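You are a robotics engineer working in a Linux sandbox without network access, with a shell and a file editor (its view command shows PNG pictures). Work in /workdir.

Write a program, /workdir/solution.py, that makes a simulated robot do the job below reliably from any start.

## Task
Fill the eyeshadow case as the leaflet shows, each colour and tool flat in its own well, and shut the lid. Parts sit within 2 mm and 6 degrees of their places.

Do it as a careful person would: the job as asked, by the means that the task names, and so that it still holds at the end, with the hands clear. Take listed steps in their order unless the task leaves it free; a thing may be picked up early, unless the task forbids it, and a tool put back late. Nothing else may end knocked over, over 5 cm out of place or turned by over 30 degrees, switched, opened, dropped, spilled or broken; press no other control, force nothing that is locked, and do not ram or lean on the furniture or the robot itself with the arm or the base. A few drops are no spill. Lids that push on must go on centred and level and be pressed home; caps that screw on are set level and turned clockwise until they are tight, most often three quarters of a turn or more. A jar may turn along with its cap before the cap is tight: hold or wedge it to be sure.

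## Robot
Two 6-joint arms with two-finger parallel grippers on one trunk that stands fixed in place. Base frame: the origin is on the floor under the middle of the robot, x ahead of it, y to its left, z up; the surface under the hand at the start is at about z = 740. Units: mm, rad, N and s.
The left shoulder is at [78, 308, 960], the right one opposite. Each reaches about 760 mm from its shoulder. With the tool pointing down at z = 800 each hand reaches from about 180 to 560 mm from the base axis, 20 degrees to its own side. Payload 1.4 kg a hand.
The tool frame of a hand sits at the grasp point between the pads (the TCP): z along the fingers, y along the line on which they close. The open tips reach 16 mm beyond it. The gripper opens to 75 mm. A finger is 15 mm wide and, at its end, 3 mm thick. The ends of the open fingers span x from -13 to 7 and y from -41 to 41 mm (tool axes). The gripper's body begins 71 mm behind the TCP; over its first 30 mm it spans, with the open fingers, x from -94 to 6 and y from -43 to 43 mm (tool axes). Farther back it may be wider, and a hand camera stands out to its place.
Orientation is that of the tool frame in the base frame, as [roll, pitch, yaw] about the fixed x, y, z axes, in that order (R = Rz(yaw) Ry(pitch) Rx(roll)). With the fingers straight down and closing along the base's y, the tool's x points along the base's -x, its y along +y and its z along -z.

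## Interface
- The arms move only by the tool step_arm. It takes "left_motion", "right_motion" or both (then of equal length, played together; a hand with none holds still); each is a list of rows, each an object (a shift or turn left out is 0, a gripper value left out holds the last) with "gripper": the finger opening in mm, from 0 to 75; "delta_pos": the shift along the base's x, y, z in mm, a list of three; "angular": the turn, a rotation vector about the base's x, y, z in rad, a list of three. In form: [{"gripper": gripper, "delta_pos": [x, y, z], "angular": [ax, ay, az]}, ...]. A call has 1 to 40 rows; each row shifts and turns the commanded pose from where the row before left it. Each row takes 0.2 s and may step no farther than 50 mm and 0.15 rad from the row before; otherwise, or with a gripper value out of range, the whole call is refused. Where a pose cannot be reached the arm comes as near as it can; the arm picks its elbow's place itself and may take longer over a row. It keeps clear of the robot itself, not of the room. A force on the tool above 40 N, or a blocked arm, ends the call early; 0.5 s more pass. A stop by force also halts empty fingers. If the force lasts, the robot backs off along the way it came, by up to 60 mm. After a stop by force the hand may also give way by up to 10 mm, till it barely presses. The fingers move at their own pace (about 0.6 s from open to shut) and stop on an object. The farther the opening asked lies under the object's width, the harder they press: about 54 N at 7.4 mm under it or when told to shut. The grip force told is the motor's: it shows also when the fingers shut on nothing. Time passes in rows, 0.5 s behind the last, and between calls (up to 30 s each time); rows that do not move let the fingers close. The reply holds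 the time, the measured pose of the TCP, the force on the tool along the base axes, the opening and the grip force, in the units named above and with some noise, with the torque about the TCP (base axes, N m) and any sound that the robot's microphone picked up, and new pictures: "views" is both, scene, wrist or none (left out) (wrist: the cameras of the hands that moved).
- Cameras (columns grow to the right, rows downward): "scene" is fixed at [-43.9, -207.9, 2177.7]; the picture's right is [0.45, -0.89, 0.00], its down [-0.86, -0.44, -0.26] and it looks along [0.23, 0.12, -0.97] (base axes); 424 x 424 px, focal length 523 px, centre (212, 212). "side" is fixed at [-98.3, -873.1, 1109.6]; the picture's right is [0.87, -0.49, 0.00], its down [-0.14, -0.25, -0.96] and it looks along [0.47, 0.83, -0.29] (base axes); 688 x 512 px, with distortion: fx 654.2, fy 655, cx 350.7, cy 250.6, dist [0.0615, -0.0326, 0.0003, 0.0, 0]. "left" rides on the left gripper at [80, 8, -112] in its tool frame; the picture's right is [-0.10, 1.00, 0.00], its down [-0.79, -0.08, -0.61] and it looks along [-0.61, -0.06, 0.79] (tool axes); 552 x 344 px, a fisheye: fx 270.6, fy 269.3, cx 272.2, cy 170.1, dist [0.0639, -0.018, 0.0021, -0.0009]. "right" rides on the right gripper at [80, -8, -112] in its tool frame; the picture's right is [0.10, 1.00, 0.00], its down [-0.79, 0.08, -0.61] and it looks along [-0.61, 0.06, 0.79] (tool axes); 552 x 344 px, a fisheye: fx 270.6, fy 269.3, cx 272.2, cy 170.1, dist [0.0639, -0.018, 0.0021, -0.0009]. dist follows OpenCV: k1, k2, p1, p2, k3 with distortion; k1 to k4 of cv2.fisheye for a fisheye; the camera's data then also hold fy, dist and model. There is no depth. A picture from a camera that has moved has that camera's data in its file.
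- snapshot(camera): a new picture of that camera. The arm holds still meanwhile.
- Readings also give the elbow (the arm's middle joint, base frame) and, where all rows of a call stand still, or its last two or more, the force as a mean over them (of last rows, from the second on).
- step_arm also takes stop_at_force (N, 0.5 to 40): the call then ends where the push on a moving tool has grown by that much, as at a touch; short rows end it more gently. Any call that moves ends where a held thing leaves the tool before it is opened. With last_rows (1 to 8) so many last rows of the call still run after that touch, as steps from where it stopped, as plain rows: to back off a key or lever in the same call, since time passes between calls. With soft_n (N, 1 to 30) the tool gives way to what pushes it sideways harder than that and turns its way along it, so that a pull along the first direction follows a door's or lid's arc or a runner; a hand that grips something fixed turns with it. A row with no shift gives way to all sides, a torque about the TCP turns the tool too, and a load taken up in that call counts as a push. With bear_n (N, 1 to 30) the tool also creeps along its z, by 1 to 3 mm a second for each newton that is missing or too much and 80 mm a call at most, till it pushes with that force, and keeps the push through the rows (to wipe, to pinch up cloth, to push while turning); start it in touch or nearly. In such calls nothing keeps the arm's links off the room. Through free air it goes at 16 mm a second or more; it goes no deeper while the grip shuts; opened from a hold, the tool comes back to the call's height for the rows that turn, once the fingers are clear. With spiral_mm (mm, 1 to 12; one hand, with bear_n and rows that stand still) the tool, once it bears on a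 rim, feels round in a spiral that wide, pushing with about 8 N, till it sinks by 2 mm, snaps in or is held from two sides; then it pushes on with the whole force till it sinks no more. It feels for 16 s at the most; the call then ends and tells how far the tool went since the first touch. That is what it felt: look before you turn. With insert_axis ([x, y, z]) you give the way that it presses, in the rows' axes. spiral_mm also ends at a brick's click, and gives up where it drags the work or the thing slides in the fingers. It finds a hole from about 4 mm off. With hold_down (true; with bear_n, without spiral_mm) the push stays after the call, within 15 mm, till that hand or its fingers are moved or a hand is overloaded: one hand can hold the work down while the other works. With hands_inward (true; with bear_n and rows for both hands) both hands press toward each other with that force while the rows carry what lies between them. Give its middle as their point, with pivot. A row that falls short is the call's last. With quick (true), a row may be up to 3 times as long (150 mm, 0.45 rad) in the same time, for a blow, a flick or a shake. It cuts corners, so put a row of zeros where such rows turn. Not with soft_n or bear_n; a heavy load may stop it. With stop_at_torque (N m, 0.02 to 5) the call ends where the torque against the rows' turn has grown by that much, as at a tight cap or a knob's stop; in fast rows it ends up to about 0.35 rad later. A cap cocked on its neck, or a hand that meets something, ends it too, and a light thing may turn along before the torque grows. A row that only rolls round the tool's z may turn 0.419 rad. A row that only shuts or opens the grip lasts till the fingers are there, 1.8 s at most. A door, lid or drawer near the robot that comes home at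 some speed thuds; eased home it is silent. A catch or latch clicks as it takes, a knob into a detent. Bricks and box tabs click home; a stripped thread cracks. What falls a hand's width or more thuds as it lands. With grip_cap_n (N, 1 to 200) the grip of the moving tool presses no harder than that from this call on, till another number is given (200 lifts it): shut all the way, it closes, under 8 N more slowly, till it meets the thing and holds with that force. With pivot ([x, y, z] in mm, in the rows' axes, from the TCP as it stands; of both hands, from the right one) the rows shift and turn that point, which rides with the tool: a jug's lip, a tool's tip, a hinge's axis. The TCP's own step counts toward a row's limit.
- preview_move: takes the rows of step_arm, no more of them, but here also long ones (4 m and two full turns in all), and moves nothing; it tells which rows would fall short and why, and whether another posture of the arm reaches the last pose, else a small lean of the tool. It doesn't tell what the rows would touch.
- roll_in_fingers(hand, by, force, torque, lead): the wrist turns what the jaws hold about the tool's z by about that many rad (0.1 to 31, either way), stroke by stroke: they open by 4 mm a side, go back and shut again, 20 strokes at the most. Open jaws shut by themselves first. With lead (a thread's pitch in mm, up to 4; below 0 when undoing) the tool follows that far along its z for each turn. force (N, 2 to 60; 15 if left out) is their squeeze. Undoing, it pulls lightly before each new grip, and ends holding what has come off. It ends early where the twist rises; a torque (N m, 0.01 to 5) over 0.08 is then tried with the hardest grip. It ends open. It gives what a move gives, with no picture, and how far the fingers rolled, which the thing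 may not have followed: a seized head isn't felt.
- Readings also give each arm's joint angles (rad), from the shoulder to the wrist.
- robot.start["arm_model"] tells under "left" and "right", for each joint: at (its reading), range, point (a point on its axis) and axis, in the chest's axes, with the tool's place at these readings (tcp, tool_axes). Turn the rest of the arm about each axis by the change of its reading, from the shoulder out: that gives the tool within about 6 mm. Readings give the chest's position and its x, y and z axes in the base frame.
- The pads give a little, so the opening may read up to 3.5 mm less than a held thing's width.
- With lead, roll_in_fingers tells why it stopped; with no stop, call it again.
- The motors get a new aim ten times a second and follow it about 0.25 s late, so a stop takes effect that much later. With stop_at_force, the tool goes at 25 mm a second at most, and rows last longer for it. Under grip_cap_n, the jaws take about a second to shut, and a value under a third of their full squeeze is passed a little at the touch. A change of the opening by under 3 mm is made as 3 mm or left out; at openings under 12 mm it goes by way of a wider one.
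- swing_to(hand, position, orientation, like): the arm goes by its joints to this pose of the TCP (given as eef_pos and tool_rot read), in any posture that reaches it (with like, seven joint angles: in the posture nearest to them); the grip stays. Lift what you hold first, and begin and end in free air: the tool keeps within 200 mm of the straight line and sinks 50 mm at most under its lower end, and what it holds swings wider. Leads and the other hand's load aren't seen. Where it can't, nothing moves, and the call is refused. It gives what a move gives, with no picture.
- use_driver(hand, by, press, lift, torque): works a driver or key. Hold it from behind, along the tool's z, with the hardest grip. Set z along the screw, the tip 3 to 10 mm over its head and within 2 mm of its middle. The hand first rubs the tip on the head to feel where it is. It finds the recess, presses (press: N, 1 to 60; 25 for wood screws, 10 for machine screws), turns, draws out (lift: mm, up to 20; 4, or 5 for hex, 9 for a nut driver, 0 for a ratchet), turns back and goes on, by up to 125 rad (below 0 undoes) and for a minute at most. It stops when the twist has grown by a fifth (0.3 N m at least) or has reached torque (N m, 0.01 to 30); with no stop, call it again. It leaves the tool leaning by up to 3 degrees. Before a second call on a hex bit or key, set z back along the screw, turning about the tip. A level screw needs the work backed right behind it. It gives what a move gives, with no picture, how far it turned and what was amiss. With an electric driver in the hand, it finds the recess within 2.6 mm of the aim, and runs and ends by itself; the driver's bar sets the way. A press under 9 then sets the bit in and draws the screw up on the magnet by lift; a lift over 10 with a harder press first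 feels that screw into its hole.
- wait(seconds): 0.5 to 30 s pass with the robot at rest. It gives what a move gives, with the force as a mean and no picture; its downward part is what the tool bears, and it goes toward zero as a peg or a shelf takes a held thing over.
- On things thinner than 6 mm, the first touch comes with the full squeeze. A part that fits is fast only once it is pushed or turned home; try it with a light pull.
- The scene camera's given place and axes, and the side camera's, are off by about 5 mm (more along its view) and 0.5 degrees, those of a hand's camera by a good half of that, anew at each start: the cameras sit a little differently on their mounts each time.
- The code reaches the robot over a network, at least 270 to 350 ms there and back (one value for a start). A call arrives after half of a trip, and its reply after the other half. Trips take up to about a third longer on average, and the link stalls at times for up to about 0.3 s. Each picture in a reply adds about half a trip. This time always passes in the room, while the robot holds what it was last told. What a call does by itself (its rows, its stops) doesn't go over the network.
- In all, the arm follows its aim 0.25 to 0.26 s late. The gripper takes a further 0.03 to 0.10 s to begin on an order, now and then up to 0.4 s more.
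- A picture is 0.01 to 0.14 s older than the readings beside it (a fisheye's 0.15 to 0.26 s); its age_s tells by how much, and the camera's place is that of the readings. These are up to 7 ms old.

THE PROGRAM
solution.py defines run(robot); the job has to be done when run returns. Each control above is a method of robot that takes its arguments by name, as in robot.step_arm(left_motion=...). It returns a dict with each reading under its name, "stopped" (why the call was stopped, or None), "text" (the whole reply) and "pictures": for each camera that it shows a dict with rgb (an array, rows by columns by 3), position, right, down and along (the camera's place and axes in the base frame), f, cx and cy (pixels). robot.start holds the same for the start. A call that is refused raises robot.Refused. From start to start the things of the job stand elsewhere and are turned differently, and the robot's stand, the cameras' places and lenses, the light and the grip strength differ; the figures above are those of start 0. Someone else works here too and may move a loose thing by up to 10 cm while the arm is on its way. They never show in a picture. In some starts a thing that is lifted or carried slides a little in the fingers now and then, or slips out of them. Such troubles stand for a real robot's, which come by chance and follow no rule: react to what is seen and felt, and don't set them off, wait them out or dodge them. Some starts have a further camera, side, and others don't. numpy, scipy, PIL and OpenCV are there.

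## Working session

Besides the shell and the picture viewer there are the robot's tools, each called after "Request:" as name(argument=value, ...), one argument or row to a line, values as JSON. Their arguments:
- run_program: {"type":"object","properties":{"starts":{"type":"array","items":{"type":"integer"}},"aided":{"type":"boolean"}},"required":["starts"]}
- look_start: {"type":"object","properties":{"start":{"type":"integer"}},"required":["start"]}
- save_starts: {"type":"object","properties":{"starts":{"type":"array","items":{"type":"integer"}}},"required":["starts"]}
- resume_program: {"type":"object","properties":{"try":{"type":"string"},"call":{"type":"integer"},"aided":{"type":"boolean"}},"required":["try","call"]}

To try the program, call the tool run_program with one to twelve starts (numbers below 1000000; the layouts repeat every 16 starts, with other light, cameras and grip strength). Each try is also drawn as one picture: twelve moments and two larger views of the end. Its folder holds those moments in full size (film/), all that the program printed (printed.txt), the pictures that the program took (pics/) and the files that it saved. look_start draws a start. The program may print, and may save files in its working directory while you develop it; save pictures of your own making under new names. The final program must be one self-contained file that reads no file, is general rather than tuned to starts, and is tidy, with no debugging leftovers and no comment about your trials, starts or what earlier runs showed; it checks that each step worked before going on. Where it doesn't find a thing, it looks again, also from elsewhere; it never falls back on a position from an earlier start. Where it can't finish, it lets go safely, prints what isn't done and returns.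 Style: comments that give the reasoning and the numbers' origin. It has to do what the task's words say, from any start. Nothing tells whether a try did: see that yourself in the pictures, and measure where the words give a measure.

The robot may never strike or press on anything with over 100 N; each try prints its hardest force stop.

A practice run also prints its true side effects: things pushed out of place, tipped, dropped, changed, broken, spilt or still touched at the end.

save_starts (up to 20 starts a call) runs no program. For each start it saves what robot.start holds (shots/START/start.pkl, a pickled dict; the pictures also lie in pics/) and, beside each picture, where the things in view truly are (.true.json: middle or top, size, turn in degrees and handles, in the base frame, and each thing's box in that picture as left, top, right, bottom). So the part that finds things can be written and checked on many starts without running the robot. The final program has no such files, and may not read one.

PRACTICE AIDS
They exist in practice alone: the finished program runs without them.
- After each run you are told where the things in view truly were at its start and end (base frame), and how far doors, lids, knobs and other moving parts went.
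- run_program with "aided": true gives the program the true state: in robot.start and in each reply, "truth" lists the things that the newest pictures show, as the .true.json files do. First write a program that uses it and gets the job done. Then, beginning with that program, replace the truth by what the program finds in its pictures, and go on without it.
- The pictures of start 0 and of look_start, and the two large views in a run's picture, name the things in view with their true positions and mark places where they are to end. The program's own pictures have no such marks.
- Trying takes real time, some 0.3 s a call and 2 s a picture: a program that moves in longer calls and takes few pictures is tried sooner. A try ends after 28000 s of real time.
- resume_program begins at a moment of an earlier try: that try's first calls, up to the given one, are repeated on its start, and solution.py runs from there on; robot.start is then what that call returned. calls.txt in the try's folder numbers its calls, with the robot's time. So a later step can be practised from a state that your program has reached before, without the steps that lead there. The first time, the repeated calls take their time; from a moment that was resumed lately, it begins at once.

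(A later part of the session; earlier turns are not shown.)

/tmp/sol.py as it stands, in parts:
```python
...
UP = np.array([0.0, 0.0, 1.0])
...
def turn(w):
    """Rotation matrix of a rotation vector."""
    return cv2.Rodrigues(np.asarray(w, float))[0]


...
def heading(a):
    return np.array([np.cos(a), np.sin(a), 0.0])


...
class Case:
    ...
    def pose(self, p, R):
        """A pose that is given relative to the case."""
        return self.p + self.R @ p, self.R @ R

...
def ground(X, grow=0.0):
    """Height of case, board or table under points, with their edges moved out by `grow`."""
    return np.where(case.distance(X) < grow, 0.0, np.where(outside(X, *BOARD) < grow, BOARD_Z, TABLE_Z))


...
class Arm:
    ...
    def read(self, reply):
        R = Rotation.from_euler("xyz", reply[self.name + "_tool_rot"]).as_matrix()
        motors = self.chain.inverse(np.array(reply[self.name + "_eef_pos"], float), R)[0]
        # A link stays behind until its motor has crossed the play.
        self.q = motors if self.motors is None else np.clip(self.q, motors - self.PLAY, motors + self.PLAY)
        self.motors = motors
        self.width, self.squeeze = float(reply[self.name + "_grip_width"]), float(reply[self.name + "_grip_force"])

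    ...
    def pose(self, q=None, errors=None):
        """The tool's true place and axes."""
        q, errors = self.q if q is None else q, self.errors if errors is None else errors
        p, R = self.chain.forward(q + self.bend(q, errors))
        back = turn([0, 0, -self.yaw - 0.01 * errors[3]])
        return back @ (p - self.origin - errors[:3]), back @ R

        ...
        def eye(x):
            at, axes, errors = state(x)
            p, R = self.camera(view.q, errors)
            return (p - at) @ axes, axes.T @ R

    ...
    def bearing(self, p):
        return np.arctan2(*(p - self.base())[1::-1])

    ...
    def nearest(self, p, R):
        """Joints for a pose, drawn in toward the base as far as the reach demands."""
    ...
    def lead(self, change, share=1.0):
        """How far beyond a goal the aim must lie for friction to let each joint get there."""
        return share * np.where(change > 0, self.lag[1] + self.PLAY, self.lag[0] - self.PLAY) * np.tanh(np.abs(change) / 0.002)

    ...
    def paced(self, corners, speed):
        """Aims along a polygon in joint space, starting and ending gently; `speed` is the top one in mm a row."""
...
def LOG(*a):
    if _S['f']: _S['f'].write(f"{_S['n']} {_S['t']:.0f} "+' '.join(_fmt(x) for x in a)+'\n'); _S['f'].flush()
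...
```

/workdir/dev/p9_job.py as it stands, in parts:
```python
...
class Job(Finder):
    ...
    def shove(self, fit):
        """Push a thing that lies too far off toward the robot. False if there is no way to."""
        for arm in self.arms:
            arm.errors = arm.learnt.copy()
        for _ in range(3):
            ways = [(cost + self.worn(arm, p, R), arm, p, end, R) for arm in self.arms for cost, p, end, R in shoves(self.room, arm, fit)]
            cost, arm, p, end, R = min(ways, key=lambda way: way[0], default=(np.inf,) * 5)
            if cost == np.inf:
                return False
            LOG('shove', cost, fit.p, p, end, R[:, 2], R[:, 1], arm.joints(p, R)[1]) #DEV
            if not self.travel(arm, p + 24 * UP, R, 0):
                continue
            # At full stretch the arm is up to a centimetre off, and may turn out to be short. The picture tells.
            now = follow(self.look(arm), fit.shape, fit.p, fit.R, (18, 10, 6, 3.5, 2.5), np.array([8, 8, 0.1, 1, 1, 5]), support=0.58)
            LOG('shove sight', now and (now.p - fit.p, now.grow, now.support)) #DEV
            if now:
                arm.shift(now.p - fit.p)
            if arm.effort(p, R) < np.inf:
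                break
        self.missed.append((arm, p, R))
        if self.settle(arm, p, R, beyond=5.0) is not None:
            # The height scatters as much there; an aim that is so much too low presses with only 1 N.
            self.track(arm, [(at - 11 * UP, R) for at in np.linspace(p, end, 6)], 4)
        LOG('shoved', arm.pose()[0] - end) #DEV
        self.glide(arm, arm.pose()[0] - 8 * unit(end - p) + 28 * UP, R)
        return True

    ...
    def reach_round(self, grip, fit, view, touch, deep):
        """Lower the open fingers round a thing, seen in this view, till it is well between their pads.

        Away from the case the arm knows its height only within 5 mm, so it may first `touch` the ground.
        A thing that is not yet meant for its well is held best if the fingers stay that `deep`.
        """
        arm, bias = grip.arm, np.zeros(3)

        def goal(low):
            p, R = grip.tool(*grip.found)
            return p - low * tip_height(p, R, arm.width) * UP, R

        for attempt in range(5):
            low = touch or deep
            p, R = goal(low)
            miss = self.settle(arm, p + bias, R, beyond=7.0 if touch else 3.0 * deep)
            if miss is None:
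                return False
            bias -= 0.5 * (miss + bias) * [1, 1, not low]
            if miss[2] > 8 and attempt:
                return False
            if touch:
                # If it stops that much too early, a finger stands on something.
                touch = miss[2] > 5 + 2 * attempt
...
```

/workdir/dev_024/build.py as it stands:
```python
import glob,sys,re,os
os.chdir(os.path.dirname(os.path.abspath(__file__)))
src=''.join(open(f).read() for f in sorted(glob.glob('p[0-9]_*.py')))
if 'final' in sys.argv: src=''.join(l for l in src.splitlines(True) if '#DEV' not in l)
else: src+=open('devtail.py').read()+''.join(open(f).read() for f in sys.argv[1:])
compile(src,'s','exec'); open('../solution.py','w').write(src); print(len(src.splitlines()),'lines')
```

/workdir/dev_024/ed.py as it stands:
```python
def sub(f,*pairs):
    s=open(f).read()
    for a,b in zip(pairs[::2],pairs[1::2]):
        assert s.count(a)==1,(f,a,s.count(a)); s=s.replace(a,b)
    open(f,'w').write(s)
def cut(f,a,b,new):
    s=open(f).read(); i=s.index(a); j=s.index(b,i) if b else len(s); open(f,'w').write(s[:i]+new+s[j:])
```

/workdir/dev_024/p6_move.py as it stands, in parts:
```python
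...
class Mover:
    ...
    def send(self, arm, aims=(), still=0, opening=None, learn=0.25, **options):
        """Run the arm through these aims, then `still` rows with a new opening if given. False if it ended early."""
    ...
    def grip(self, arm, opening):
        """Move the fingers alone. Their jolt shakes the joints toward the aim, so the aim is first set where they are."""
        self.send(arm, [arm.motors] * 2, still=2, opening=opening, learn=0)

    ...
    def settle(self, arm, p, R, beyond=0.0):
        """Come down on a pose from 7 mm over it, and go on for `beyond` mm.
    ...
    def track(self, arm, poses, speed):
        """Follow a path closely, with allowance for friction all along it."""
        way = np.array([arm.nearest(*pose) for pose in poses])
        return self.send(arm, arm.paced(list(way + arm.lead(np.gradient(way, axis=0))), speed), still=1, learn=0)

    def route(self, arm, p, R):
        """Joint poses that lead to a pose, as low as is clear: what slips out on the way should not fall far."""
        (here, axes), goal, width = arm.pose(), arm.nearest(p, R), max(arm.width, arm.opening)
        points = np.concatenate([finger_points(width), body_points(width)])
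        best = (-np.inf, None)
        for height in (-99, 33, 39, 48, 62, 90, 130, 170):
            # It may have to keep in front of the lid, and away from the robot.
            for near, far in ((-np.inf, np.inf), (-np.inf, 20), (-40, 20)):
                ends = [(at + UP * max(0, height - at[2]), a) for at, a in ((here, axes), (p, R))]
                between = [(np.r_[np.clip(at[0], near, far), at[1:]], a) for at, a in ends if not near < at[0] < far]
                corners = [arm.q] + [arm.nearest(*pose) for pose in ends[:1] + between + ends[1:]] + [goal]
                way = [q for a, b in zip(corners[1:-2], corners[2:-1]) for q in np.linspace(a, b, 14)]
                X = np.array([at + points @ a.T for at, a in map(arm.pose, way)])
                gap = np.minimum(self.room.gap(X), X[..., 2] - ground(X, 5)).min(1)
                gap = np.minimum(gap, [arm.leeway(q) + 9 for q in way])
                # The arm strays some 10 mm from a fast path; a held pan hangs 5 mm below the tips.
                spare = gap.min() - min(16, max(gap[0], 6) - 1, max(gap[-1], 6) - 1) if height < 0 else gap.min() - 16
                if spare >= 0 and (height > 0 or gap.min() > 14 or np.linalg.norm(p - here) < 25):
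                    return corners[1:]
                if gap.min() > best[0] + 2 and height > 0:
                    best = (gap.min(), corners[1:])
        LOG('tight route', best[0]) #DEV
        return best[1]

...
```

```bash
cd /workdir && for s in 10 58 106; do echo == $s; grep -v " note \|calibrated" runs/030_start$s/log.txt | cut -c1-200 | grep -v "plan purple inf" | tail -32; done; cat dev/t_far.py dev/e_far.py
```

```text
== 10
74 261   settle [3.94 1.77 1.64] [  2.59 -35.54  59.27   1.05   3.07  -2.69] [ 5.  4. 21. 16.  9.  2.] [ 0.  1. -1.  1.  0.  0.]
76 274 shoved [ 3.12 -0.97 -5.31]
79 282 found purple [257.   358.13 -10.63] [ 0. -0.  1.] -19.60 True 1.87
79 282 shove -0.16 [257.   358.13 -10.63] [274.09 358.45  -7.24] [201.61 394.63  -7.24] [ 0.85 -0.07 -0.52] [-0.49  0.25 -0.83] 2.58
81 298 not still [-0.46  0.5  -1.2 ]
82 299 shove sight None
83 303   settle [ 3.96 -2.09 -1.44] [ -3.58 -51.66  81.35  -5.32  -0.97  -0.48] [  5. -10.  36.  15.   8.   4.] [ 0.  1. -1.  1.  0.  0.]
85 316 shoved [ 5.04  0.94 -5.05]
93 342 found purple [213.48 371.4  -10.59] [-0. -0.  1.] -19.60 True 1.20
93 342 plan purple 23.65 (left (0 50) 5.57) False
93 342 plan purple 23.15 (left (0 50) 5.33) False
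93 342 shove -0.83 [213.48 371.4  -10.59] [235.93 364.61  -6.66] [155.1  369.81  -6.66] [ 0.78 -0.05 -0.63] [-0.63  0.04 -0.78] 30.26
95 366 shove sight ([-2.75 -1.08 -0.  ] -0.50 0.98)
96 370   settle [ 0.55 -2.69 -5.3 ] [ -3.48 -18.34  16.58   0.63   2.65   3.54] [  5.  13.  -1. -18.  12.  10.] [ 0.  1. -1. -1.  0.  0.]
97 379 shoved [ 7.26 -0.82  1.86]
105 397 found purple [154.33 376.32 -10.63] [0. 0. 1.] -19.60 True 3.23
105 397 plan purple 18.72 (left (0 38) 1.25) False
105 397 plan purple 18.55 (left (0 38) 1.25) False
107 401 sight [154.33 376.32 -10.63] [-0.89 -0.53 -0.  ] [ 0.13  0.16 -0.  ] 1.00 -0.36
109 408   settle [ 0.69 -1.29 -3.17] [ -2.23 -12.16  12.34  -3.46  -0.3   -0.48] [  3.  21.  -4. -24.   9.   9.] [ 0.  1. -0. -1.  0.  0.]
109 408 touch [ 0.6  -1.33 -3.17]
109 408 sight [153.44 375.78 -10.64] [2.37 0.3  0.  ] [ 0.14  0.13 -0.  ] 1.00 -0.17
110 409 blind
110 409 round it [-2.05 -1.24 -0.  ]
111 412   settle [ 2.85 -1.87 -0.04] [-4.39 -7.67 11.27  3.9  -6.45 -5.64] [  1.  16.  -2. -11.   3.   4.] [ 0.  1. -0. -1.  0.  0.]
111 412 round it [ 2.1  -1.84  1.26]
112 416   settle [ 1.97 -2.36 -0.73] [-5.45 -9.04 13.47 -2.16 -7.35 -6.51] [  2.  14.   1. -17.   3.   4.] [ 0.  1. -0. -1.  0.  0.]
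112 416 round it [ 0.08 -1.17  0.57]
113 417 closed 25.50 31.30
114 418 not felt False
115 421 CAP
115 421 END cpu 105.92
== 58
36 116 shove 7.18 [252.74 315.5  -10.63] [245.12 290.62  -7.07] [252.32 341.11  -7.07] [ 0.79 -0.11 -0.6 ] [ 0.6  -0.08  0.8 ] 5.20
38 124 shove sight ([-1.58  0.5  -0.  ] -0.36 0.90)
39 128   settle [ 0.81 -2.02 -2.3 ] [ -2.81 -27.88  54.73 -34.52  -0.51  -3.07] [  2.   6.  24. -22.   8.   5.] [ 0.  1. -1.  0.  0.  0.]
40 133 shoved [ 3.61 -1.59  0.1 ]
47 152 found purple [257.95 357.98 -10.61] [-0.  0.  1.] -19.60 True 2.14
47 152 shove -1.70 [257.95 357.98 -10.61] [269.75 360.56  -6.88] [201.76 394.51  -6.88] [ 0.84 -0.07 -0.54] [-0.51  0.26 -0.82] 3.35
49 170 not still [-0.65 -0.02 -1.85]
50 171 shove sight ([ 3.75 -4.37 -0.  ] -0.57 0.94)
50 171 shove 0.22 [257.95 357.98 -10.61] [268.4  350.24  -7.94] [192.67 356.68  -7.94] [ 0.84 -0.07 -0.54] [-0.54  0.05 -0.84] 4.25
53 182 shove sight ([ 0.39 -0.67 -0.  ] -0.59 1.00)
54 186   settle [ 1.83 -0.18  0.03] [ -0.23 -18.75  31.53  -4.     0.69  -2.17] [  4.  21. -14.  13.  11.   5.] [ 0.  1. -1.  0.  0.  0.]
56 199 shoved [ 7.56 -0.79  1.63]
64 226 found purple [204.38 362.67 -10.58] [-0. -0.  1.] -19.60 True 1.66
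64 226 shove -8.34 [204.38 362.67 -10.58] [211.92 341.15  -3.98] [189.96 387.18  -3.98] [ 0.77 -0.06 -0.63] [0.52 0.64 0.57] 34.06
66 241 shove sight ([-4.65  2.89 -0.01] -0.74 0.85)
67 245   settle [ 5.04 -4.35  4.95] [-6.98 -2.54  8.24 20.18 -5.12 -6.07] [ 3. 24. -6. -3.  6.  2.] [ 0.  1. -0. -1.  0.  0.]
68 250 shoved [ 7.   -3.27  0.32]
75 268 found purple [185.05 401.97 -10.58] [-0.  0.  1.] -19.60 True 1.46
75 268 plan purple 19.27 (left (0 43) 1.64) False
75 268 plan purple 19.27 (left (0 43) 1.64) False
77 276 sight [185.05 401.97 -10.58] [-0.83 -0.32 -0.  ] [0.07 0.03 0.  ] 0.96 -0.20
79 283   settle [ 5.45 -1.16 -0.28] [ -1.97 -14.3   17.68  14.85  -1.57  -3.67] [ 3. 17. -0. -8.  5.  4.] [ 0.  1. -0. -1.  0.  0.]
79 283 touch [ 5.42 -1.27 -0.28]
79 283 sight [184.22 401.65 -10.58] [-1.34  0.13 -0.  ] [0.1  0.04 0.  ] 0.98 -0.29
80 284 blind
80 284 round it [ 6.89 -1.37  0.21]
81 287   settle [ 1.9  -1.84 -1.61] [ -3.69 -10.72  13.51  -0.34  -3.65  -2.93] [  2.  12.  -5. -15.   5.   8.] [ 0.  1. -0. -1.  0.  0.]
81 287 round it [-0.82 -1.26 -0.31]
82 289 closed 25.50 32.10
83 290 not felt False
84 293 CAP
84 293 END cpu 76.32
== 106
31 97 found purple [252.28 314.94 -10.62] [-0. -0.  1.] -19.60 True 2.11
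31 97 shove -1.40 [252.28 314.94 -10.62] [254.36 291.11  -5.61] [238.58 380.73  -5.61] [ 0.83 -0.12 -0.54] [0.53 0.44 0.72] 3.21
33 109 shove sight ([ 5.04 -0.8  -0.  ] -0.39 0.98)
33 109 shove 5.29 [252.28 314.94 -10.62] [244.43 290.09  -6.66] [251.55 340.59  -6.66] [ 0.77 -0.11 -0.63] [ 0.62 -0.09  0.78] 4.29
35 117 shove sight ([ 0.88 -0.68 -0.  ] -0.38 0.96)
36 120   settle [ 1.21 -0.22 -5.41] [ -1.21 -44.46  67.47 -19.83  -4.44  -3.28] [  3.  -6.  37. -10.   4.   6.] [ 0.  1. -1.  0.  0.  0.]
37 126 shoved [ 4.64 -0.77  4.92]
44 148 found purple [261.81 350.18 -10.64] [0. 0. 1.] -19.60 True 1.90
44 148 shove 5.98 [261.81 350.18 -10.64] [255.23 324.97  -6.66] [257.1  345.89  -6.66] [ 0.77 -0.07 -0.63] [ 0.63 -0.06  0.78] 3.95
46 161 shove sight ([ 5.87 -0.65 -0.  ] -0.41 1.00)
46 161 shove 8.66 [261.81 350.18 -10.64] [255.5  324.95  -7.07] [257.37 345.86  -7.07] [ 0.8  -0.07 -0.6 ] [ 0.6  -0.05  0.8 ] 2.15
49 168 shove sight ([ 2.19 -0.41 -0.  ] -0.43 1.00)
49 168 shove 11.99 [261.81 350.18 -10.64] [256.23 324.88  -7.5 ] [258.11 345.8   -7.5 ] [ 0.82 -0.07 -0.57] [ 0.57 -0.05  0.82] 3.15
51 174 not still [ 2.27 -0.47  4.72]
52 175 shove sight ([-1.66  0.58 -0.  ] -0.43 1.00)
53 179   settle [ 1.24  0.02 -2.77] [  0.19 -35.04  64.47 -32.98   0.23  -1.04] [  4.   2.  30. -22.   7.   8.] [ 0.  1. -1.  0.  0.  0.]
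54 182 shoved [ 4.79 -2.43  6.74]
57 190 found purple [270.29 363.4  -10.61] [ 0. -0.  1.] -19.60 True 2.29
57 190 FAILED purple no hand can take the purple
57 190 END cpu 61.12
from lib import *
sys.path.insert(0,'..')
from tr import truth
class FakeRobot: pass
def setup(s):
    S=pickle.load(open(f'../shots/{s}/start.pkl','rb')); r=FakeRobot(); r.start=S; j=Job(r)
    p,yaw,leaf,sc=find_station(S['pictures']['scene'])
    for a in j.arms: a.origin,a.yaw=p,yaw
    j.room=Room(leaf,[a.base() for a in j.arms]); T=truth(s); F={}
    for n,t in T.items():
        n=n.replace(' eyeshadow pan','').replace('deep ','').replace(' pan',''); c=turn([0,0,-yaw])@(np.array(t['centre'])-p); c[2]+=.5
        if t['tilt']>3: continue
        f=Fit.__new__(Fit); f.shape=SHAPE[n]; f.R=turn([0,0,rad(t['yaw'])-yaw]); f.floor=BOARD_Z if c[2]>-10 else TABLE_Z; f.p=np.r_[c[:2],f.floor+9]; f.flat=True; f.name=n; f.tilt=0; F[n]=f
    return j,F
if __name__=='__main__':
  for s in range(16):
    j,F=setup(s)
    for n,f in F.items():
        a=min(j.arms,key=lambda a:np.linalg.norm((f.p-a.base())[:2])); r=np.linalg.norm((f.p-a.base())[:2])
        if r>615:
            c=min([g.cost for g in grips(j.room,a,f)],default=np.inf)
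            print(s,n,f.p.round(),'r',round(r),'bearing',round(np.degrees(a.bearing(f.p))),'edge',round(float(outside(f.p,*BOARD))),'leaflet gap',round(float(j.room.fixed(f.p))),'grip',round(c,1))
CAP=480
def experiment(robot):
    j=Job(robot); station_only(j,[0]); arm=j.arms[0]; j.arms=[arm]
    n=which(robot); name={10:'purple',2:'yellow',13:'grey',1:'purple',11:'grey'}.get(n,'purple')
    def stop(fit,name): raise KeyboardInterrupt
    j.put_down=stop; j.insert=lambda name: stop(0,0)
    try: j.fill(name); LOG('DONE',name)
    except Stuck as why: LOG('FAILED',name,why); j.release()
```

```bash
cd /workdir/dev && sed -n 140,257p p3_arm.py; grep -n "track(" p*.py
```

```text
            return hits / max(near.shows(near.pixel(edge[:, 0]), 6).sum(), 30), x

        # A wide search may lock on to the bright things just inside the edge, a narrow one may miss the edge.
        near = copy.copy(view)
        support, x = max(map(attempt, ((5, 3, 2.5), (8, 5, 3, 2.5), (14, 7, 3, 2.5))), key=lambda found: found[0])
        near.p, near.R = eye(x)
        LOG('trim', x, support) #DEV
        if support < 0.5:
            return None
        case.p, case.R, self.errors = state(x)
        view.p, view.R = self.camera(view.q)
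        return near

    def base(self):
        return turn([0, 0, -self.yaw - 0.01 * self.errors[3]]) @ (self.chain.base - self.origin - self.errors[:3])

    def bearing(self, p):
        return np.arctan2(*(p - self.base())[1::-1])

    def leeway(self, q):
        """How far the hand is from where the robot, going by its readings, would refuse to take it.

        That is the plate on which the arms stand, their swivels and the post between them (sizes by preview_move).
        """
        p, R = self.chain.forward(q)
        x, y, z = (p + HAND @ R.T).T
        bx, by, bz = self.chain.base
        plate = outside(np.c_[x - bx, z - bz], np.array([-300, -300]), np.array([116, -58]))
        return min(plate.min(), np.hypot(x - bx, np.abs(y) - abs(by)).min() - 80, np.hypot(x, y).min() - 50)

    def effort(self, p, R):
        """How awkward a pose is: infinite out of reach, growing near the ends of the reach and of the joints."""
        q, spare = self.joints(p, R)
        room = np.minimum(q - self.chain.range[:, 0], self.chain.range[:, 1] - q).min()
        if spare < 2 or room < 0.06 or any(np.abs(q - bad).max() < 0.1 for bad in self.refused):
            return np.inf
        leeway = self.leeway(q) if (turn(self.yaw * UP) @ p + self.origin)[0] < 380 else np.inf
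        ends = np.maximum(0, 1 - np.array([spare / 40, room / 0.4, leeway / 30])) ** 2 @ [5, 3, 6]
        return ends + 0.15 * q[5] ** 2 + (np.arccos(np.clip(-R[2, 2], -1, 1)) / 0.6) ** 2 if leeway > 7 else np.inf

    def nearest(self, p, R):
        """Joints for a pose, drawn in toward the base as far as the reach demands."""
        for _ in range(4):
            q, spare = self.joints(p, R)
            if spare >= 1.5:
                break
            p = p - (2 - spare) * 1.1 * heading(self.bearing(p))
        return np.clip(q, self.chain.range[:, 0] + 0.03, self.chain.range[:, 1] - 0.03)

    def lead(self, change, share=1.0):
        """How far beyond a goal the aim must lie for friction to let each joint get there."""
        return share * np.where(change > 0, self.lag[1] + self.PLAY, self.lag[0] - self.PLAY) * np.tanh(np.abs(change) / 0.002)

    def levers(self, point):
        """How a point that rides with the tool moves with each joint, in mm per rad."""
        p, R = self.pose()
        moved = [self.pose(self.q + 1e-4 * e) for e in np.eye(6)]
        return np.array([at + axes @ ((point - p) @ R) - point for at, axes in moved]) / 1e-4

    def rows(self, aims, opening):
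        """Pairs of a row of step_arm and the pose that it commands, along these aims and within a row's limits.

        The robot drops steps of a small fraction of a millimetre, so these are saved up for a later row.
        """
        low = self.chain.range[:, 0] + [0.02, 0.02, 0.06, 0.02, 0.02, 0.02]
        last, (at, axes), pairs = self.aim, self.command, []
        for goal in np.clip(aims, low, self.chain.range[:, 1] - 0.02):
            p, R = self.chain.forward(goal)
            count = max(np.linalg.norm(p - at) / 47, np.linalg.norm(turn_of(R @ axes.T)) / 0.14)
            for last in np.linspace(last, goal, 2 if count <= 1 else int(1.5 * count) + 2)[1:]:
                p, R = self.chain.forward(last)
                shift, turned = (p - at).round(1), turn_of(R @ axes.T).round(3)
                shift, turned = shift * (np.abs(shift).max() > 0.45), turned * (np.abs(turned).max() > 0.0025)
                at, axes = at + shift, turn(turned) @ axes
                pairs.append(({"delta_pos": shift.tolist(), "angular": turned.tolist(), "gripper": opening}, (at, axes)))
        return pairs

    @property
    def aim(self):
        return self.chain.inverse(*self.command)[0]

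    def paced(self, corners, speed):
        """Aims along a polygon in joint space, starting and ending gently; `speed` is the top one in mm a row."""
        fine = np.concatenate([np.linspace(a, b, 8, endpoint=False) for a, b in zip([self.aim, *corners], corners)] + [corners[-1:]])
        poses = [self.chain.forward(q) for q in fine]
        steps = [max(np.linalg.norm(b[0] - a[0]) / speed, np.linalg.norm(turn_of(b[1] @ a[1].T)) / min(0.13, speed / 150), 1e-6)
                 for a, b in zip(poses, poses[1:])]
        # Near full stretch a small shift takes a large turn of the elbow, which would set the arm swinging.
        way = np.r_[0, np.cumsum(np.maximum(steps, np.abs(np.diff(fine[:, 2])) * 200 / speed))]
        count = int(np.ceil(way[-1] + min(3, 2 * np.sqrt(way[-1]))))
        pace = np.minimum(np.minimum(np.arange(count), np.arange(count)[::-1]) + 0.5, 3)
        marks = np.cumsum(pace) / pace.sum() * way[-1]
        return np.array([np.interp(marks, way, joint) for joint in fine.T]).T

    def find_fingers(self, view):
        """Slide the mount till the fingers' outline lies on that in the picture, then fit it."""
        edge, best = finger_outline(view.width), (-np.inf, None)
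        for dx in np.arange(-9, 9.1, 1.5):
            for dy in np.arange(-8, 8.1):
                self.errors[12:14] = dx, dy
                view.p, view.R = self.mount()
                uv, n = across(view, edge)
                contrast = view.sample(view.grey, uv + 2 * n) - view.sample(view.grey, uv - 2 * n)
                best = max(best, (np.minimum(contrast, 40).sum(), (dx, dy)))
        self.errors[12:14] = best[1]
        self.calibrate([], [view], (3, 3))

    def find_case(self, view, span):
        """Shift and turn the case till its outline has dark inside and light outside."""
        self.place(view, 6)
        outline = [(cv2.GaussianBlur(view.grey, (0, 0), 2), case_outline(view.p)[::2])]
        shift, yaw, _ = match(view, outline, around(0, span, 4), around(0, span, 4), around(0, span / 400, 0.02), 5)
        self.shift(shift)
        self.errors[3] += 100 * yaw

    def shift(self, by):
        """Allow for the camera's seeing things off by so much from where they are."""
        self.errors[:3] += turn([0, 0, self.yaw + 0.01 * self.errors[3]]) @ by
p6_move.py:118:    def track(self, arm, poses, speed):
p9_job.py:98:            self.track(arm, [(at - 11 * UP, R) for at in np.linspace(p, end, 6)], 4)
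```

```bash
cd /workdir/dev && cat > /tmp/e.py <<'E'
from ed import *
cut('p6_move.py','    def track(self','    def route(self','''    def scrape(self, arm, poses):
        """Draw the fingertips along the ground. The shoulder bears down, by 2 N at most, and harder if they rise."""
        way, press = np.array([arm.nearest(*pose) for pose in poses]), 0.012
        for aim, (p, _) in zip(way + arm.lead(np.gradient(way, axis=0)), poses):
            if not self.send(arm, arm.paced([aim + press * np.eye(6)[1]], 4), still=1, learn=0):
                break
            LOG('  scrape', (arm.pose()[0] - p) @ turn([0, 0, arm.bearing(p)]), press, ((arm.aim - arm.motors) * 1e3).round()) #DEV
            press = min(press + max(0, arm.pose()[0][2] - p[2] + 2) / 700, 0.035)

''')
sub('p9_job.py','''        if self.settle(arm, p, R, beyond=5.0) is not None:
            # The height scatters as much there; an aim that is so much too low presses with only 1 N.
            self.track(arm, [(at - 11 * UP, R) for at in np.linspace(p, end, 6)], 4)
''','''        if self.settle(arm, p, R, beyond=1.0) is not None:
            self.scrape(arm, [(at, R) for at in np.linspace(p, end, 6)])
''')
sub('p9_job.py','''        arm, bias = grip.arm, np.zeros(3)

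        def goal(low):''','''        arm, bias = grip.arm, np.zeros(3)
        # Reaching out, the elbow creeps upward, which takes up to 6 mm from a move down.
        creep = 8 * max(0, grip.R[:, 2] @ heading(arm.bearing(grip.p)))

        def goal(low):''')
sub('p9_job.py','beyond=7.0 if touch else 3.0 * deep)','beyond=7 + creep if touch else (3 + creep / 3) * deep)')
E
python3 -c "exec(open('/tmp/e.py').read())" && grep -n -A12 "def scrape" p6_move.py && cd .. && python3 dev/build.py e_far.py
```

```text
118:    def scrape(self, arm, poses):
119-        """Draw the fingertips along the ground. The shoulder bears down, by 2 N at most, and harder if they rise."""
120-        way, press = np.array([arm.nearest(*pose) for pose in poses]), 0.012
121-        for aim, (p, _) in zip(way + arm.lead(np.gradient(way, axis=0)), poses):
122-            if not self.send(arm, arm.paced([aim + press * np.eye(6)[1]], 4), still=1, learn=0):
123-                break
124-            LOG('  scrape', (arm.pose()[0] - p) @ turn([0, 0, arm.bearing(p)]), press, ((arm.aim - arm.motors) * 1e3).round()) #DEV
125-            press = min(press + max(0, arm.pose()[0][2] - p[2] + 2) / 700, 0.035)
126-
127-    def route(self, arm, p, R):
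128-        """Joint poses that lead to a pose, as low as is clear: what slips out on the way should not fall far."""
129-        (here, axes), goal, width = arm.pose(), arm.nearest(p, R), max(arm.width, arm.opening)
130-        points = np.concatenate([finger_points(width), body_points(width)])
2387 lines
```

Request:
run_program(
  starts=[10,26,42,74,90,106,2,13],
  aided=true,
)

```text
start 10: the program ran to its end; ended at 342 s after 105 calls; force stops 0; side effects: eye purple is still touched; picture: runs/031_start10/film.png
truly, at the start (base frame, mm): white eyeshadow pan middle [374.0, 237.0, 751.0], turned 88.0 degrees; yellow eyeshadow pan middle [691.0, 83.0, 756.0], turned -31.0 degrees; orange eyeshadow pan middle [370.0, 61.0, 753.0], turned -93.0 degrees; red eyeshadow pan middle [533.0, 239.0, 751.0], turned 92.0 degrees; pink eyeshadow pan middle [370.0, 189.0, 754.0], turned -90.0 degrees; purple eyeshadow pan middle [746.0, 201.0, 745.0], turned -125.0 degrees; green eyeshadow pan middle [510.0, 124.0, 756.0], turned -103.0 degrees; teal eyeshadow pan middle [562.0, 95.0, 756.0], turned 41.0 degrees; blue eyeshadow pan middle [460.0, 114.0, 756.0], turned 95.0 degrees; grey eyeshadow pan middle [620.0, 95.0, 756.0], turned -91.0 degrees; brown eyeshadow pan middle [453.0, 241.0, 750.0], turned 104.0 degrees; black eyeshadow pan middle [353.0, 111.0, 744.0], turned 82.0 degrees; deep pearl pan middle [464.0, -513.0, 744.0], turned 0.0 degrees; deep champagne pan middle [580.0, -432.0, 756.0], turned 168.0 degrees; deep rose pan middle [389.0, -381.0, 756.0], turned -101.0 degrees; deep bronze pan middle [517.0, -329.0, 756.0], turned 16.0 degrees
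truly, at the end (base frame, mm): white eyeshadow pan middle [374.0, 237.0, 751.0], turned 88.0 degrees; yellow eyeshadow pan middle [691.0, 83.0, 756.0], turned -31.0 degrees; orange eyeshadow pan middle [370.0, 61.0, 753.0], turned -93.0 degrees; red eyeshadow pan middle [533.0, 239.0, 751.0], turned 92.0 degrees; pink eyeshadow pan middle [370.0, 189.0, 754.0], turned -90.0 degrees; purple eyeshadow pan middle [685.0, 274.0, 765.0], turned -104.0 degrees; green eyeshadow pan middle [510.0, 124.0, 756.0], turned -103.0 degrees; teal eyeshadow pan middle [562.0, 95.0, 756.0], turned 41.0 degrees; blue eyeshadow pan middle [460.0, 114.0, 756.0], turned 95.0 degrees; grey eyeshadow pan middle [620.0, 95.0, 756.0], turned -91.0 degrees; brown eyeshadow pan middle [453.0, 241.0, 750.0], turned 104.0 degrees; black eyeshadow pan middle [353.0, 111.0, 744.0], turned 82.0 degrees; deep pearl pan middle [464.0, -513.0, 744.0], turned 0.0 degrees; deep champagne pan middle [580.0, -432.0, 756.0], turned 168.0 degrees; deep rose pan middle [389.0, -381.0, 756.0], turned -101.0 degrees; deep bronze pan middle [517.0, -329.0, 756.0], turned 16.0 degrees
cap

start 26: the program ran to its end; ended at 157 s after 49 calls; force stops 0; side effects: none; picture: runs/031_start26/film.png
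truly, at the start (base frame, mm): white eyeshadow pan middle [374.0, 237.0, 751.0], turned 88.0 degrees; yellow eyeshadow pan middle [691.0, 83.0, 756.0], turned -31.0 degrees; orange eyeshadow pan middle [370.0, 61.0, 753.0], turned -93.0 degrees; red eyeshadow pan middle [533.0, 239.0, 751.0], turned 92.0 degrees; pink eyeshadow pan middle [370.0, 189.0, 754.0], turned -90.0 degrees; purple eyeshadow pan middle [746.0, 201.0, 745.0], turned -125.0 degrees; green eyeshadow pan middle [510.0, 124.0, 756.0], turned -103.0 degrees; teal eyeshadow pan middle [562.0, 95.0, 756.0], turned 41.0 degrees; blue eyeshadow pan middle [460.0, 114.0, 756.0], turned 95.0 degrees; grey eyeshadow pan middle [620.0, 95.0, 756.0], turned -91.0 degrees; brown eyeshadow pan middle [453.0, 241.0, 750.0], turned 104.0 degrees; black eyeshadow pan middle [353.0, 111.0, 744.0], turned 82.0 degrees; deep pearl pan middle [464.0, -513.0, 744.0], turned 0.0 degrees; deep champagne pan middle [580.0, -432.0, 756.0], turned 168.0 degrees; deep rose pan middle [389.0, -381.0, 756.0], turned -101.0 degrees; deep bronze pan middle [517.0, -329.0, 756.0], turned 16.0 degrees
truly, at the end (base frame, mm): white eyeshadow pan middle [374.0, 237.0, 751.0], turned 88.0 degrees; yellow eyeshadow pan middle [691.0, 83.0, 756.0], turned -31.0 degrees; orange eyeshadow pan middle [370.0, 61.0, 753.0], turned -93.0 degrees; red eyeshadow pan middle [533.0, 239.0, 751.0], turned 92.0 degrees; pink eyeshadow pan middle [370.0, 189.0, 754.0], turned -90.0 degrees; purple eyeshadow pan middle [754.0, 244.0, 745.0], turned -132.0 degrees; green eyeshadow pan middle [510.0, 124.0, 756.0], turned -103.0 degrees; teal eyeshadow pan middle [562.0, 95.0, 756.0], turned 41.0 degrees; blue eyeshadow pan middle [460.0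, 114.0, 756.0], turned 95.0 degrees; grey eyeshadow pan middle [620.0, 95.0, 756.0], turned -91.0 degrees; brown eyeshadow pan middle [453.0, 241.0, 750.0], turned 104.0 degrees; black eyeshadow pan middle [353.0, 111.0, 744.0], turned 82.0 degrees; deep pearl pan middle [464.0, -513.0, 744.0], turned 0.0 degrees; deep champagne pan middle [580.0, -432.0, 756.0], turned 168.0 degrees; deep rose pan middle [389.0, -381.0, 756.0], turned -101.0 degrees; deep bronze pan middle [517.0, -329.0, 756.0], turned 16.0 degrees

start 42: the program ran to its end; ended at 179 s after 55 calls; force stops 0; side effects: none; picture: runs/031_start42/film.png
truly, at the start (base frame, mm): white eyeshadow pan middle [374.0, 237.0, 751.0], turned 88.0 degrees; yellow eyeshadow pan middle [691.0, 83.0, 756.0], turned -31.0 degrees; orange eyeshadow pan middle [370.0, 61.0, 753.0], turned -93.0 degrees; red eyeshadow pan middle [533.0, 239.0, 751.0], turned 92.0 degrees; pink eyeshadow pan middle [370.0, 189.0, 754.0], turned -90.0 degrees; purple eyeshadow pan middle [746.0, 201.0, 745.0], turned -125.0 degrees; green eyeshadow pan middle [510.0, 124.0, 756.0], turned -103.0 degrees; teal eyeshadow pan middle [562.0, 95.0, 756.0], turned 41.0 degrees; blue eyeshadow pan middle [460.0, 114.0, 756.0], turned 95.0 degrees; grey eyeshadow pan middle [620.0, 95.0, 756.0], turned -91.0 degrees; brown eyeshadow pan middle [453.0, 241.0, 750.0], turned 104.0 degrees; black eyeshadow pan middle [353.0, 111.0, 744.0], turned 82.0 degrees; deep pearl pan middle [464.0, -513.0, 744.0], turned 0.0 degrees; deep champagne pan middle [580.0, -432.0, 756.0], turned 168.0 degrees; deep rose pan middle [389.0, -381.0, 756.0], turned -101.0 degrees; deep bronze pan middle [517.0, -329.0,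 756.0], turned 16.0 degrees
truly, at the end (base frame, mm): white eyeshadow pan middle [374.0, 237.0, 751.0], turned 88.0 degrees; yellow eyeshadow pan middle [691.0, 83.0, 756.0], turned -31.0 degrees; orange eyeshadow pan middle [370.0, 61.0, 753.0], turned -93.0 degrees; red eyeshadow pan middle [533.0, 239.0, 751.0], turned 92.0 degrees; pink eyeshadow pan middle [370.0, 189.0, 754.0], turned -90.0 degrees; purple eyeshadow pan middle [755.0, 246.0, 745.0], turned -128.0 degrees; green eyeshadow pan middle [510.0, 124.0, 756.0], turned -103.0 degrees; teal eyeshadow pan middle [562.0, 95.0, 756.0], turned 41.0 degrees; blue eyeshadow pan middle [460.0, 114.0, 756.0], turned 95.0 degrees; grey eyeshadow pan middle [620.0, 95.0, 756.0], turned -91.0 degrees; brown eyeshadow pan middle [453.0, 241.0, 750.0], turned 104.0 degrees; black eyeshadow pan middle [353.0, 111.0, 744.0], turned 82.0 degrees; deep pearl pan middle [464.0, -513.0, 744.0], turned 0.0 degrees; deep champagne pan middle [580.0, -432.0, 756.0], turned 168.0 degrees; deep rose pan middle [389.0, -381.0, 756.0], turned -101.0 degrees; deep bronze pan middle [517.0, -329.0, 756.0], turned 16.0 degrees

start 74: the program ran to its end; ended at 406 s after 127 calls; force stops 0; side effects: eye purple is still touched; picture: runs/031_start74/film.png
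truly, at the start (base frame, mm): white eyeshadow pan middle [374.0, 237.0, 751.0], turned 88.0 degrees; yellow eyeshadow pan middle [691.0, 83.0, 756.0], turned -31.0 degrees; orange eyeshadow pan middle [370.0, 61.0, 753.0], turned -93.0 degrees; red eyeshadow pan middle [533.0, 239.0, 751.0], turned 92.0 degrees; pink eyeshadow pan middle [370.0, 189.0, 754.0], turned -90.0 degrees; purple eyeshadow pan middle [746.0, 201.0, 745.0], turned -125.0 degrees; green eyeshadow pan middle [510.0, 124.0, 756.0], turned -103.0 degrees; teal eyeshadow pan middle [562.0, 95.0, 756.0], turned 41.0 degrees; blue eyeshadow pan middle [460.0, 114.0, 756.0], turned 95.0 degrees; grey eyeshadow pan middle [620.0, 95.0, 756.0], turned -91.0 degrees; brown eyeshadow pan middle [453.0, 241.0, 750.0], turned 104.0 degrees; black eyeshadow pan middle [353.0, 111.0, 744.0], turned 82.0 degrees; deep pearl pan middle [464.0, -513.0, 744.0], turned 0.0 degrees; deep champagne pan middle [580.0, -432.0, 756.0], turned 168.0 degrees; deep rose pan middle [389.0, -381.0, 756.0], turned -101.0 degrees; deep bronze pan middle [517.0, -329.0, 756.0], turned 16.0 degrees
truly, at the end (base frame, mm): white eyeshadow pan middle [374.0, 237.0, 751.0], turned 88.0 degrees; yellow eyeshadow pan middle [691.0, 83.0, 756.0], turned -31.0 degrees; orange eyeshadow pan middle [370.0, 61.0, 753.0], turned -93.0 degrees; red eyeshadow pan middle [533.0, 239.0, 751.0], turned 92.0 degrees; pink eyeshadow pan middle [370.0, 189.0, 754.0], turned -90.0 degrees; purple eyeshadow pan middle [648.0, 266.0, 763.0], turned -104.0 degrees; green eyeshadow pan middle [510.0, 124.0, 756.0], turned -103.0 degrees; teal eyeshadow pan middle [562.0, 95.0, 756.0], turned 41.0 degrees; blue eyeshadow pan middle [460.0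, 114.0, 756.0], turned 95.0 degrees; grey eyeshadow pan middle [620.0, 95.0, 756.0], turned -91.0 degrees; brown eyeshadow pan middle [453.0, 241.0, 750.0], turned 104.0 degrees; black eyeshadow pan middle [353.0, 111.0, 744.0], turned 82.0 degrees; deep pearl pan middle [464.0, -513.0, 744.0], turned 0.0 degrees; deep champagne pan middle [580.0, -432.0, 756.0], turned 168.0 degrees; deep rose pan middle [389.0, -381.0, 756.0], turned -101.0 degrees; deep bronze pan middle [517.0, -329.0, 756.0], turned 16.0 degrees
cap

start 90: the program ran to its end; ended at 198 s after 59 calls; force stops 0; side effects: none; picture: runs/031_start90/film.png
truly, at the start (base frame, mm): white eyeshadow pan middle [374.0, 237.0, 751.0], turned 88.0 degrees; yellow eyeshadow pan middle [691.0, 83.0, 756.0], turned -31.0 degrees; orange eyeshadow pan middle [370.0, 61.0, 753.0], turned -93.0 degrees; red eyeshadow pan middle [533.0, 239.0, 751.0], turned 92.0 degrees; pink eyeshadow pan middle [370.0, 189.0, 754.0], turned -90.0 degrees; purple eyeshadow pan middle [746.0, 201.0, 745.0], turned -125.0 degrees; green eyeshadow pan middle [510.0, 124.0, 756.0], turned -103.0 degrees; teal eyeshadow pan middle [562.0, 95.0, 756.0], turned 41.0 degrees; blue eyeshadow pan middle [460.0, 114.0, 756.0], turned 95.0 degrees; grey eyeshadow pan middle [620.0, 95.0, 756.0], turned -91.0 degrees; brown eyeshadow pan middle [453.0, 241.0, 750.0], turned 104.0 degrees; black eyeshadow pan middle [353.0, 111.0, 744.0], turned 82.0 degrees; deep pearl pan middle [464.0, -513.0, 744.0], turned 0.0 degrees; deep champagne pan middle [580.0, -432.0, 756.0], turned 168.0 degrees; deep rose pan middle [389.0, -381.0, 756.0], turned -101.0 degrees; deep bronze pan middle [517.0, -329.0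, 756.0], turned 16.0 degrees
truly, at the end (base frame, mm): white eyeshadow pan middle [374.0, 237.0, 751.0], turned 88.0 degrees; yellow eyeshadow pan middle [691.0, 83.0, 756.0], turned -31.0 degrees; orange eyeshadow pan middle [370.0, 61.0, 753.0], turned -93.0 degrees; red eyeshadow pan middle [533.0, 239.0, 751.0], turned 92.0 degrees; pink eyeshadow pan middle [370.0, 189.0, 754.0], turned -90.0 degrees; purple eyeshadow pan middle [755.0, 245.0, 745.0], turned -132.0 degrees; green eyeshadow pan middle [510.0, 124.0, 756.0], turned -103.0 degrees; teal eyeshadow pan middle [562.0, 95.0, 756.0], turned 41.0 degrees; blue eyeshadow pan middle [460.0, 114.0, 756.0], turned 95.0 degrees; grey eyeshadow pan middle [620.0, 95.0, 756.0], turned -91.0 degrees; brown eyeshadow pan middle [453.0, 241.0, 750.0], turned 104.0 degrees; black eyeshadow pan middle [353.0, 111.0, 744.0], turned 82.0 degrees; deep pearl pan middle [464.0, -513.0, 744.0], turned 0.0 degrees; deep champagne pan middle [580.0, -432.0, 756.0], turned 168.0 degrees; deep rose pan middle [389.0, -381.0, 756.0], turned -101.0 degrees; deep bronze pan middle [517.0, -329.0, 756.0], turned 16.0 degrees

start 106: the program ran to its end; ended at 213 s after 67 calls; force stops 0; side effects: none; picture: runs/031_start106/film.png
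truly, at the start (base frame, mm): white eyeshadow pan middle [374.0, 237.0, 751.0], turned 88.0 degrees; yellow eyeshadow pan middle [691.0, 83.0, 756.0], turned -31.0 degrees; orange eyeshadow pan middle [370.0, 61.0, 753.0], turned -93.0 degrees; red eyeshadow pan middle [533.0, 239.0, 751.0], turned 92.0 degrees; pink eyeshadow pan middle [370.0, 189.0, 754.0], turned -90.0 degrees; purple eyeshadow pan middle [746.0, 201.0, 745.0], turned -125.0 degrees; green eyeshadow pan middle [510.0, 124.0, 756.0], turned -103.0 degrees; teal eyeshadow pan middle [562.0, 95.0, 756.0], turned 41.0 degrees; blue eyeshadow pan middle [460.0, 114.0, 756.0], turned 95.0 degrees; grey eyeshadow pan middle [620.0, 95.0, 756.0], turned -91.0 degrees; brown eyeshadow pan middle [453.0, 241.0, 750.0], turned 104.0 degrees; black eyeshadow pan middle [353.0, 111.0, 744.0], turned 82.0 degrees; deep pearl pan middle [464.0, -513.0, 744.0], turned 0.0 degrees; deep champagne pan middle [580.0, -432.0, 756.0], turned 168.0 degrees; deep rose pan middle [389.0, -381.0, 756.0], turned -101.0 degrees; deep bronze pan middle [517.0, -329.0, 756.0], turned 16.0 degrees
truly, at the end (base frame, mm): white eyeshadow pan middle [374.0, 237.0, 751.0], turned 88.0 degrees; yellow eyeshadow pan middle [691.0, 83.0, 756.0], turned -31.0 degrees; orange eyeshadow pan middle [370.0, 61.0, 753.0], turned -93.0 degrees; red eyeshadow pan middle [533.0, 239.0, 751.0], turned 92.0 degrees; pink eyeshadow pan middle [370.0, 189.0, 754.0], turned -90.0 degrees; purple eyeshadow pan middle [755.0, 252.0, 745.0], turned -123.0 degrees; green eyeshadow pan middle [510.0, 124.0, 756.0], turned -103.0 degrees; teal eyeshadow pan middle [562.0, 95.0, 756.0], turned 41.0 degrees; blue eyeshadow pan middle [460.0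, 114.0, 756.0], turned 95.0 degrees; grey eyeshadow pan middle [620.0, 95.0, 756.0], turned -91.0 degrees; brown eyeshadow pan middle [453.0, 241.0, 750.0], turned 104.0 degrees; black eyeshadow pan middle [353.0, 111.0, 744.0], turned 82.0 degrees; deep pearl pan middle [464.0, -513.0, 744.0], turned 0.0 degrees; deep champagne pan middle [580.0, -432.0, 756.0], turned 168.0 degrees; deep rose pan middle [389.0, -381.0, 756.0], turned -101.0 degrees; deep bronze pan middle [517.0, -329.0, 756.0], turned 16.0 degrees

start 2: the program ran to its end; ended at 243 s after 68 calls; force stops 0; side effects: eye yellow is still touched; picture: runs/031_start2/film.png
truly, at the start (base frame, mm): white eyeshadow pan middle [603.0, 341.0, 750.0], turned 63.0 degrees; yellow eyeshadow pan middle [759.0, 239.0, 745.0], turned 172.0 degrees; orange eyeshadow pan middle [505.0, 337.0, 752.0], turned -97.0 degrees; red eyeshadow pan middle [348.0, 259.0, 756.0], turned -107.0 degrees; pink eyeshadow pan middle [520.0, 173.0, 756.0], turned 110.0 degrees; purple eyeshadow pan middle [641.0, 157.0, 756.0], turned -179.0 degrees; green eyeshadow pan middle [324.0, 166.0, 752.0], turned 165.0 degrees; teal eyeshadow pan middle [513.0, 239.0, 756.0], turned 62.0 degrees; blue eyeshadow pan middle [439.0, 329.0, 756.0], turned -113.0 degrees; grey eyeshadow pan middle [628.0, 209.0, 756.0], turned 43.0 degrees; brown eyeshadow pan middle [406.0, 270.0, 756.0], turned -134.0 degrees; black eyeshadow pan middle [459.0, 232.0, 756.0], turned -122.0 degrees; deep pearl pan middle [482.0, -278.0, 756.0], turned 173.0 degrees; deep champagne pan middle [490.0, -331.0, 756.0], turned -11.0 degrees; deep rose pan middle [407.0, -279.0, 756.0], turned 72.0 degrees; deep bronze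 pan middle [321.0, -23.0, 753.0], turned -180.0 degrees
truly, at the end (base frame, mm): white eyeshadow pan middle [603.0, 341.0, 750.0], turned 63.0 degrees; yellow eyeshadow pan middle [685.0, 247.0, 762.0], turned 171.0 degrees; orange eyeshadow pan middle [505.0, 337.0, 752.0], turned -97.0 degrees; red eyeshadow pan middle [348.0, 259.0, 756.0], turned -107.0 degrees; pink eyeshadow pan middle [520.0, 173.0, 756.0], turned 110.0 degrees; purple eyeshadow pan middle [641.0, 157.0, 756.0], turned -179.0 degrees; green eyeshadow pan middle [324.0, 166.0, 752.0], turned 165.0 degrees; teal eyeshadow pan middle [513.0, 239.0, 756.0], turned 62.0 degrees; blue eyeshadow pan middle [439.0, 329.0, 756.0], turned -113.0 degrees; grey eyeshadow pan middle [628.0, 209.0, 756.0], turned 43.0 degrees; brown eyeshadow pan middle [406.0, 270.0, 756.0], turned -134.0 degrees; black eyeshadow pan middle [459.0, 232.0, 756.0], turned -122.0 degrees; deep pearl pan middle [482.0, -278.0, 756.0], turned 173.0 degrees; deep champagne pan middle [490.0, -331.0, 756.0], turned -11.0 degrees; deep rose pan middle [407.0, -279.0, 756.0], turned 72.0 degrees; deep bronze pan middle [321.0, -23.0, 753.0], turned -180.0 degrees
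cap

start 13: the program ran to its end; ended at 306 s after 92 calls; force stops 0; side effects: eye grey is still touched; picture: runs/031_start13/film.png
truly, at the start (base frame, mm): white eyeshadow pan middle [459.0, 24.0, 756.0], turned -85.0 degrees; yellow eyeshadow pan middle [627.0, 141.0, 756.0], turned -108.0 degrees; orange eyeshadow pan middle [346.0, 148.0, 756.0], turned -131.0 degrees; red eyeshadow pan middle [493.0, 151.0, 756.0], turned 13.0 degrees; pink eyeshadow pan middle [402.0, 85.0, 756.0], turned -147.0 degrees; purple eyeshadow pan middle [621.0, 27.0, 756.0], turned 82.0 degrees; green eyeshadow pan middle [518.0, 76.0, 756.0], turned 112.0 degrees; teal eyeshadow pan middle [402.0, 155.0, 756.0], turned -52.0 degrees; blue eyeshadow pan middle [549.0, 188.0, 751.0], turned -178.0 degrees; grey eyeshadow pan middle [722.0, 95.0, 745.0], turned 52.0 degrees; brown eyeshadow pan middle [407.0, 38.0, 756.0], turned -89.0 degrees; black eyeshadow pan middle [347.0, 65.0, 756.0], turned -102.0 degrees; deep pearl pan middle [427.0, -441.0, 756.0], turned -161.0 degrees; deep champagne pan middle [389.0, -504.0, 755.0], turned 168.0 degrees; deep rose pan middle [331.0, -437.0, 756.0], turned 2.0 degrees; deep bronze pan middle [469.0, -339.0, 756.0], turned -135.0 degrees
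truly, at the end (base frame, mm): white eyeshadow pan middle [459.0, 24.0, 756.0], turned -85.0 degrees; yellow eyeshadow pan middle [627.0, 141.0, 756.0], turned -108.0 degrees; orange eyeshadow pan middle [346.0, 148.0, 756.0], turned -131.0 degrees; red eyeshadow pan middle [493.0, 151.0, 756.0], turned 13.0 degrees; pink eyeshadow pan middle [402.0, 85.0, 756.0], turned -147.0 degrees; purple eyeshadow pan middle [621.0, 27.0, 756.0], turned 82.0 degrees; green eyeshadow pan middle [518.0, 76.0, 756.0], turned 112.0 degrees; teal eyeshadow pan middle [402.0, 155.0, 756.0], turned -52.0 degrees; blue eyeshadow pan middle [549.0, 188.0, 751.0], turned -178.0 degrees; grey eyeshadow pan middle [698.0, 193.0, 763.0], turned 39.0 degrees; brown eyeshadow pan middle [407.0, 38.0, 756.0], turned -89.0 degrees; black eyeshadow pan middle [347.0, 65.0, 756.0], turned -102.0 degrees; deep pearl pan middle [427.0, -441.0, 756.0], turned -161.0 degrees; deep champagne pan middle [389.0, -504.0, 755.0], turned 168.0 degrees; deep rose pan middle [331.0, -437.0, 756.0], turned 2.0 degrees; deep bronze pan middle [469.0, -339.0, 756.0], turned -135.0 degrees
cap
```

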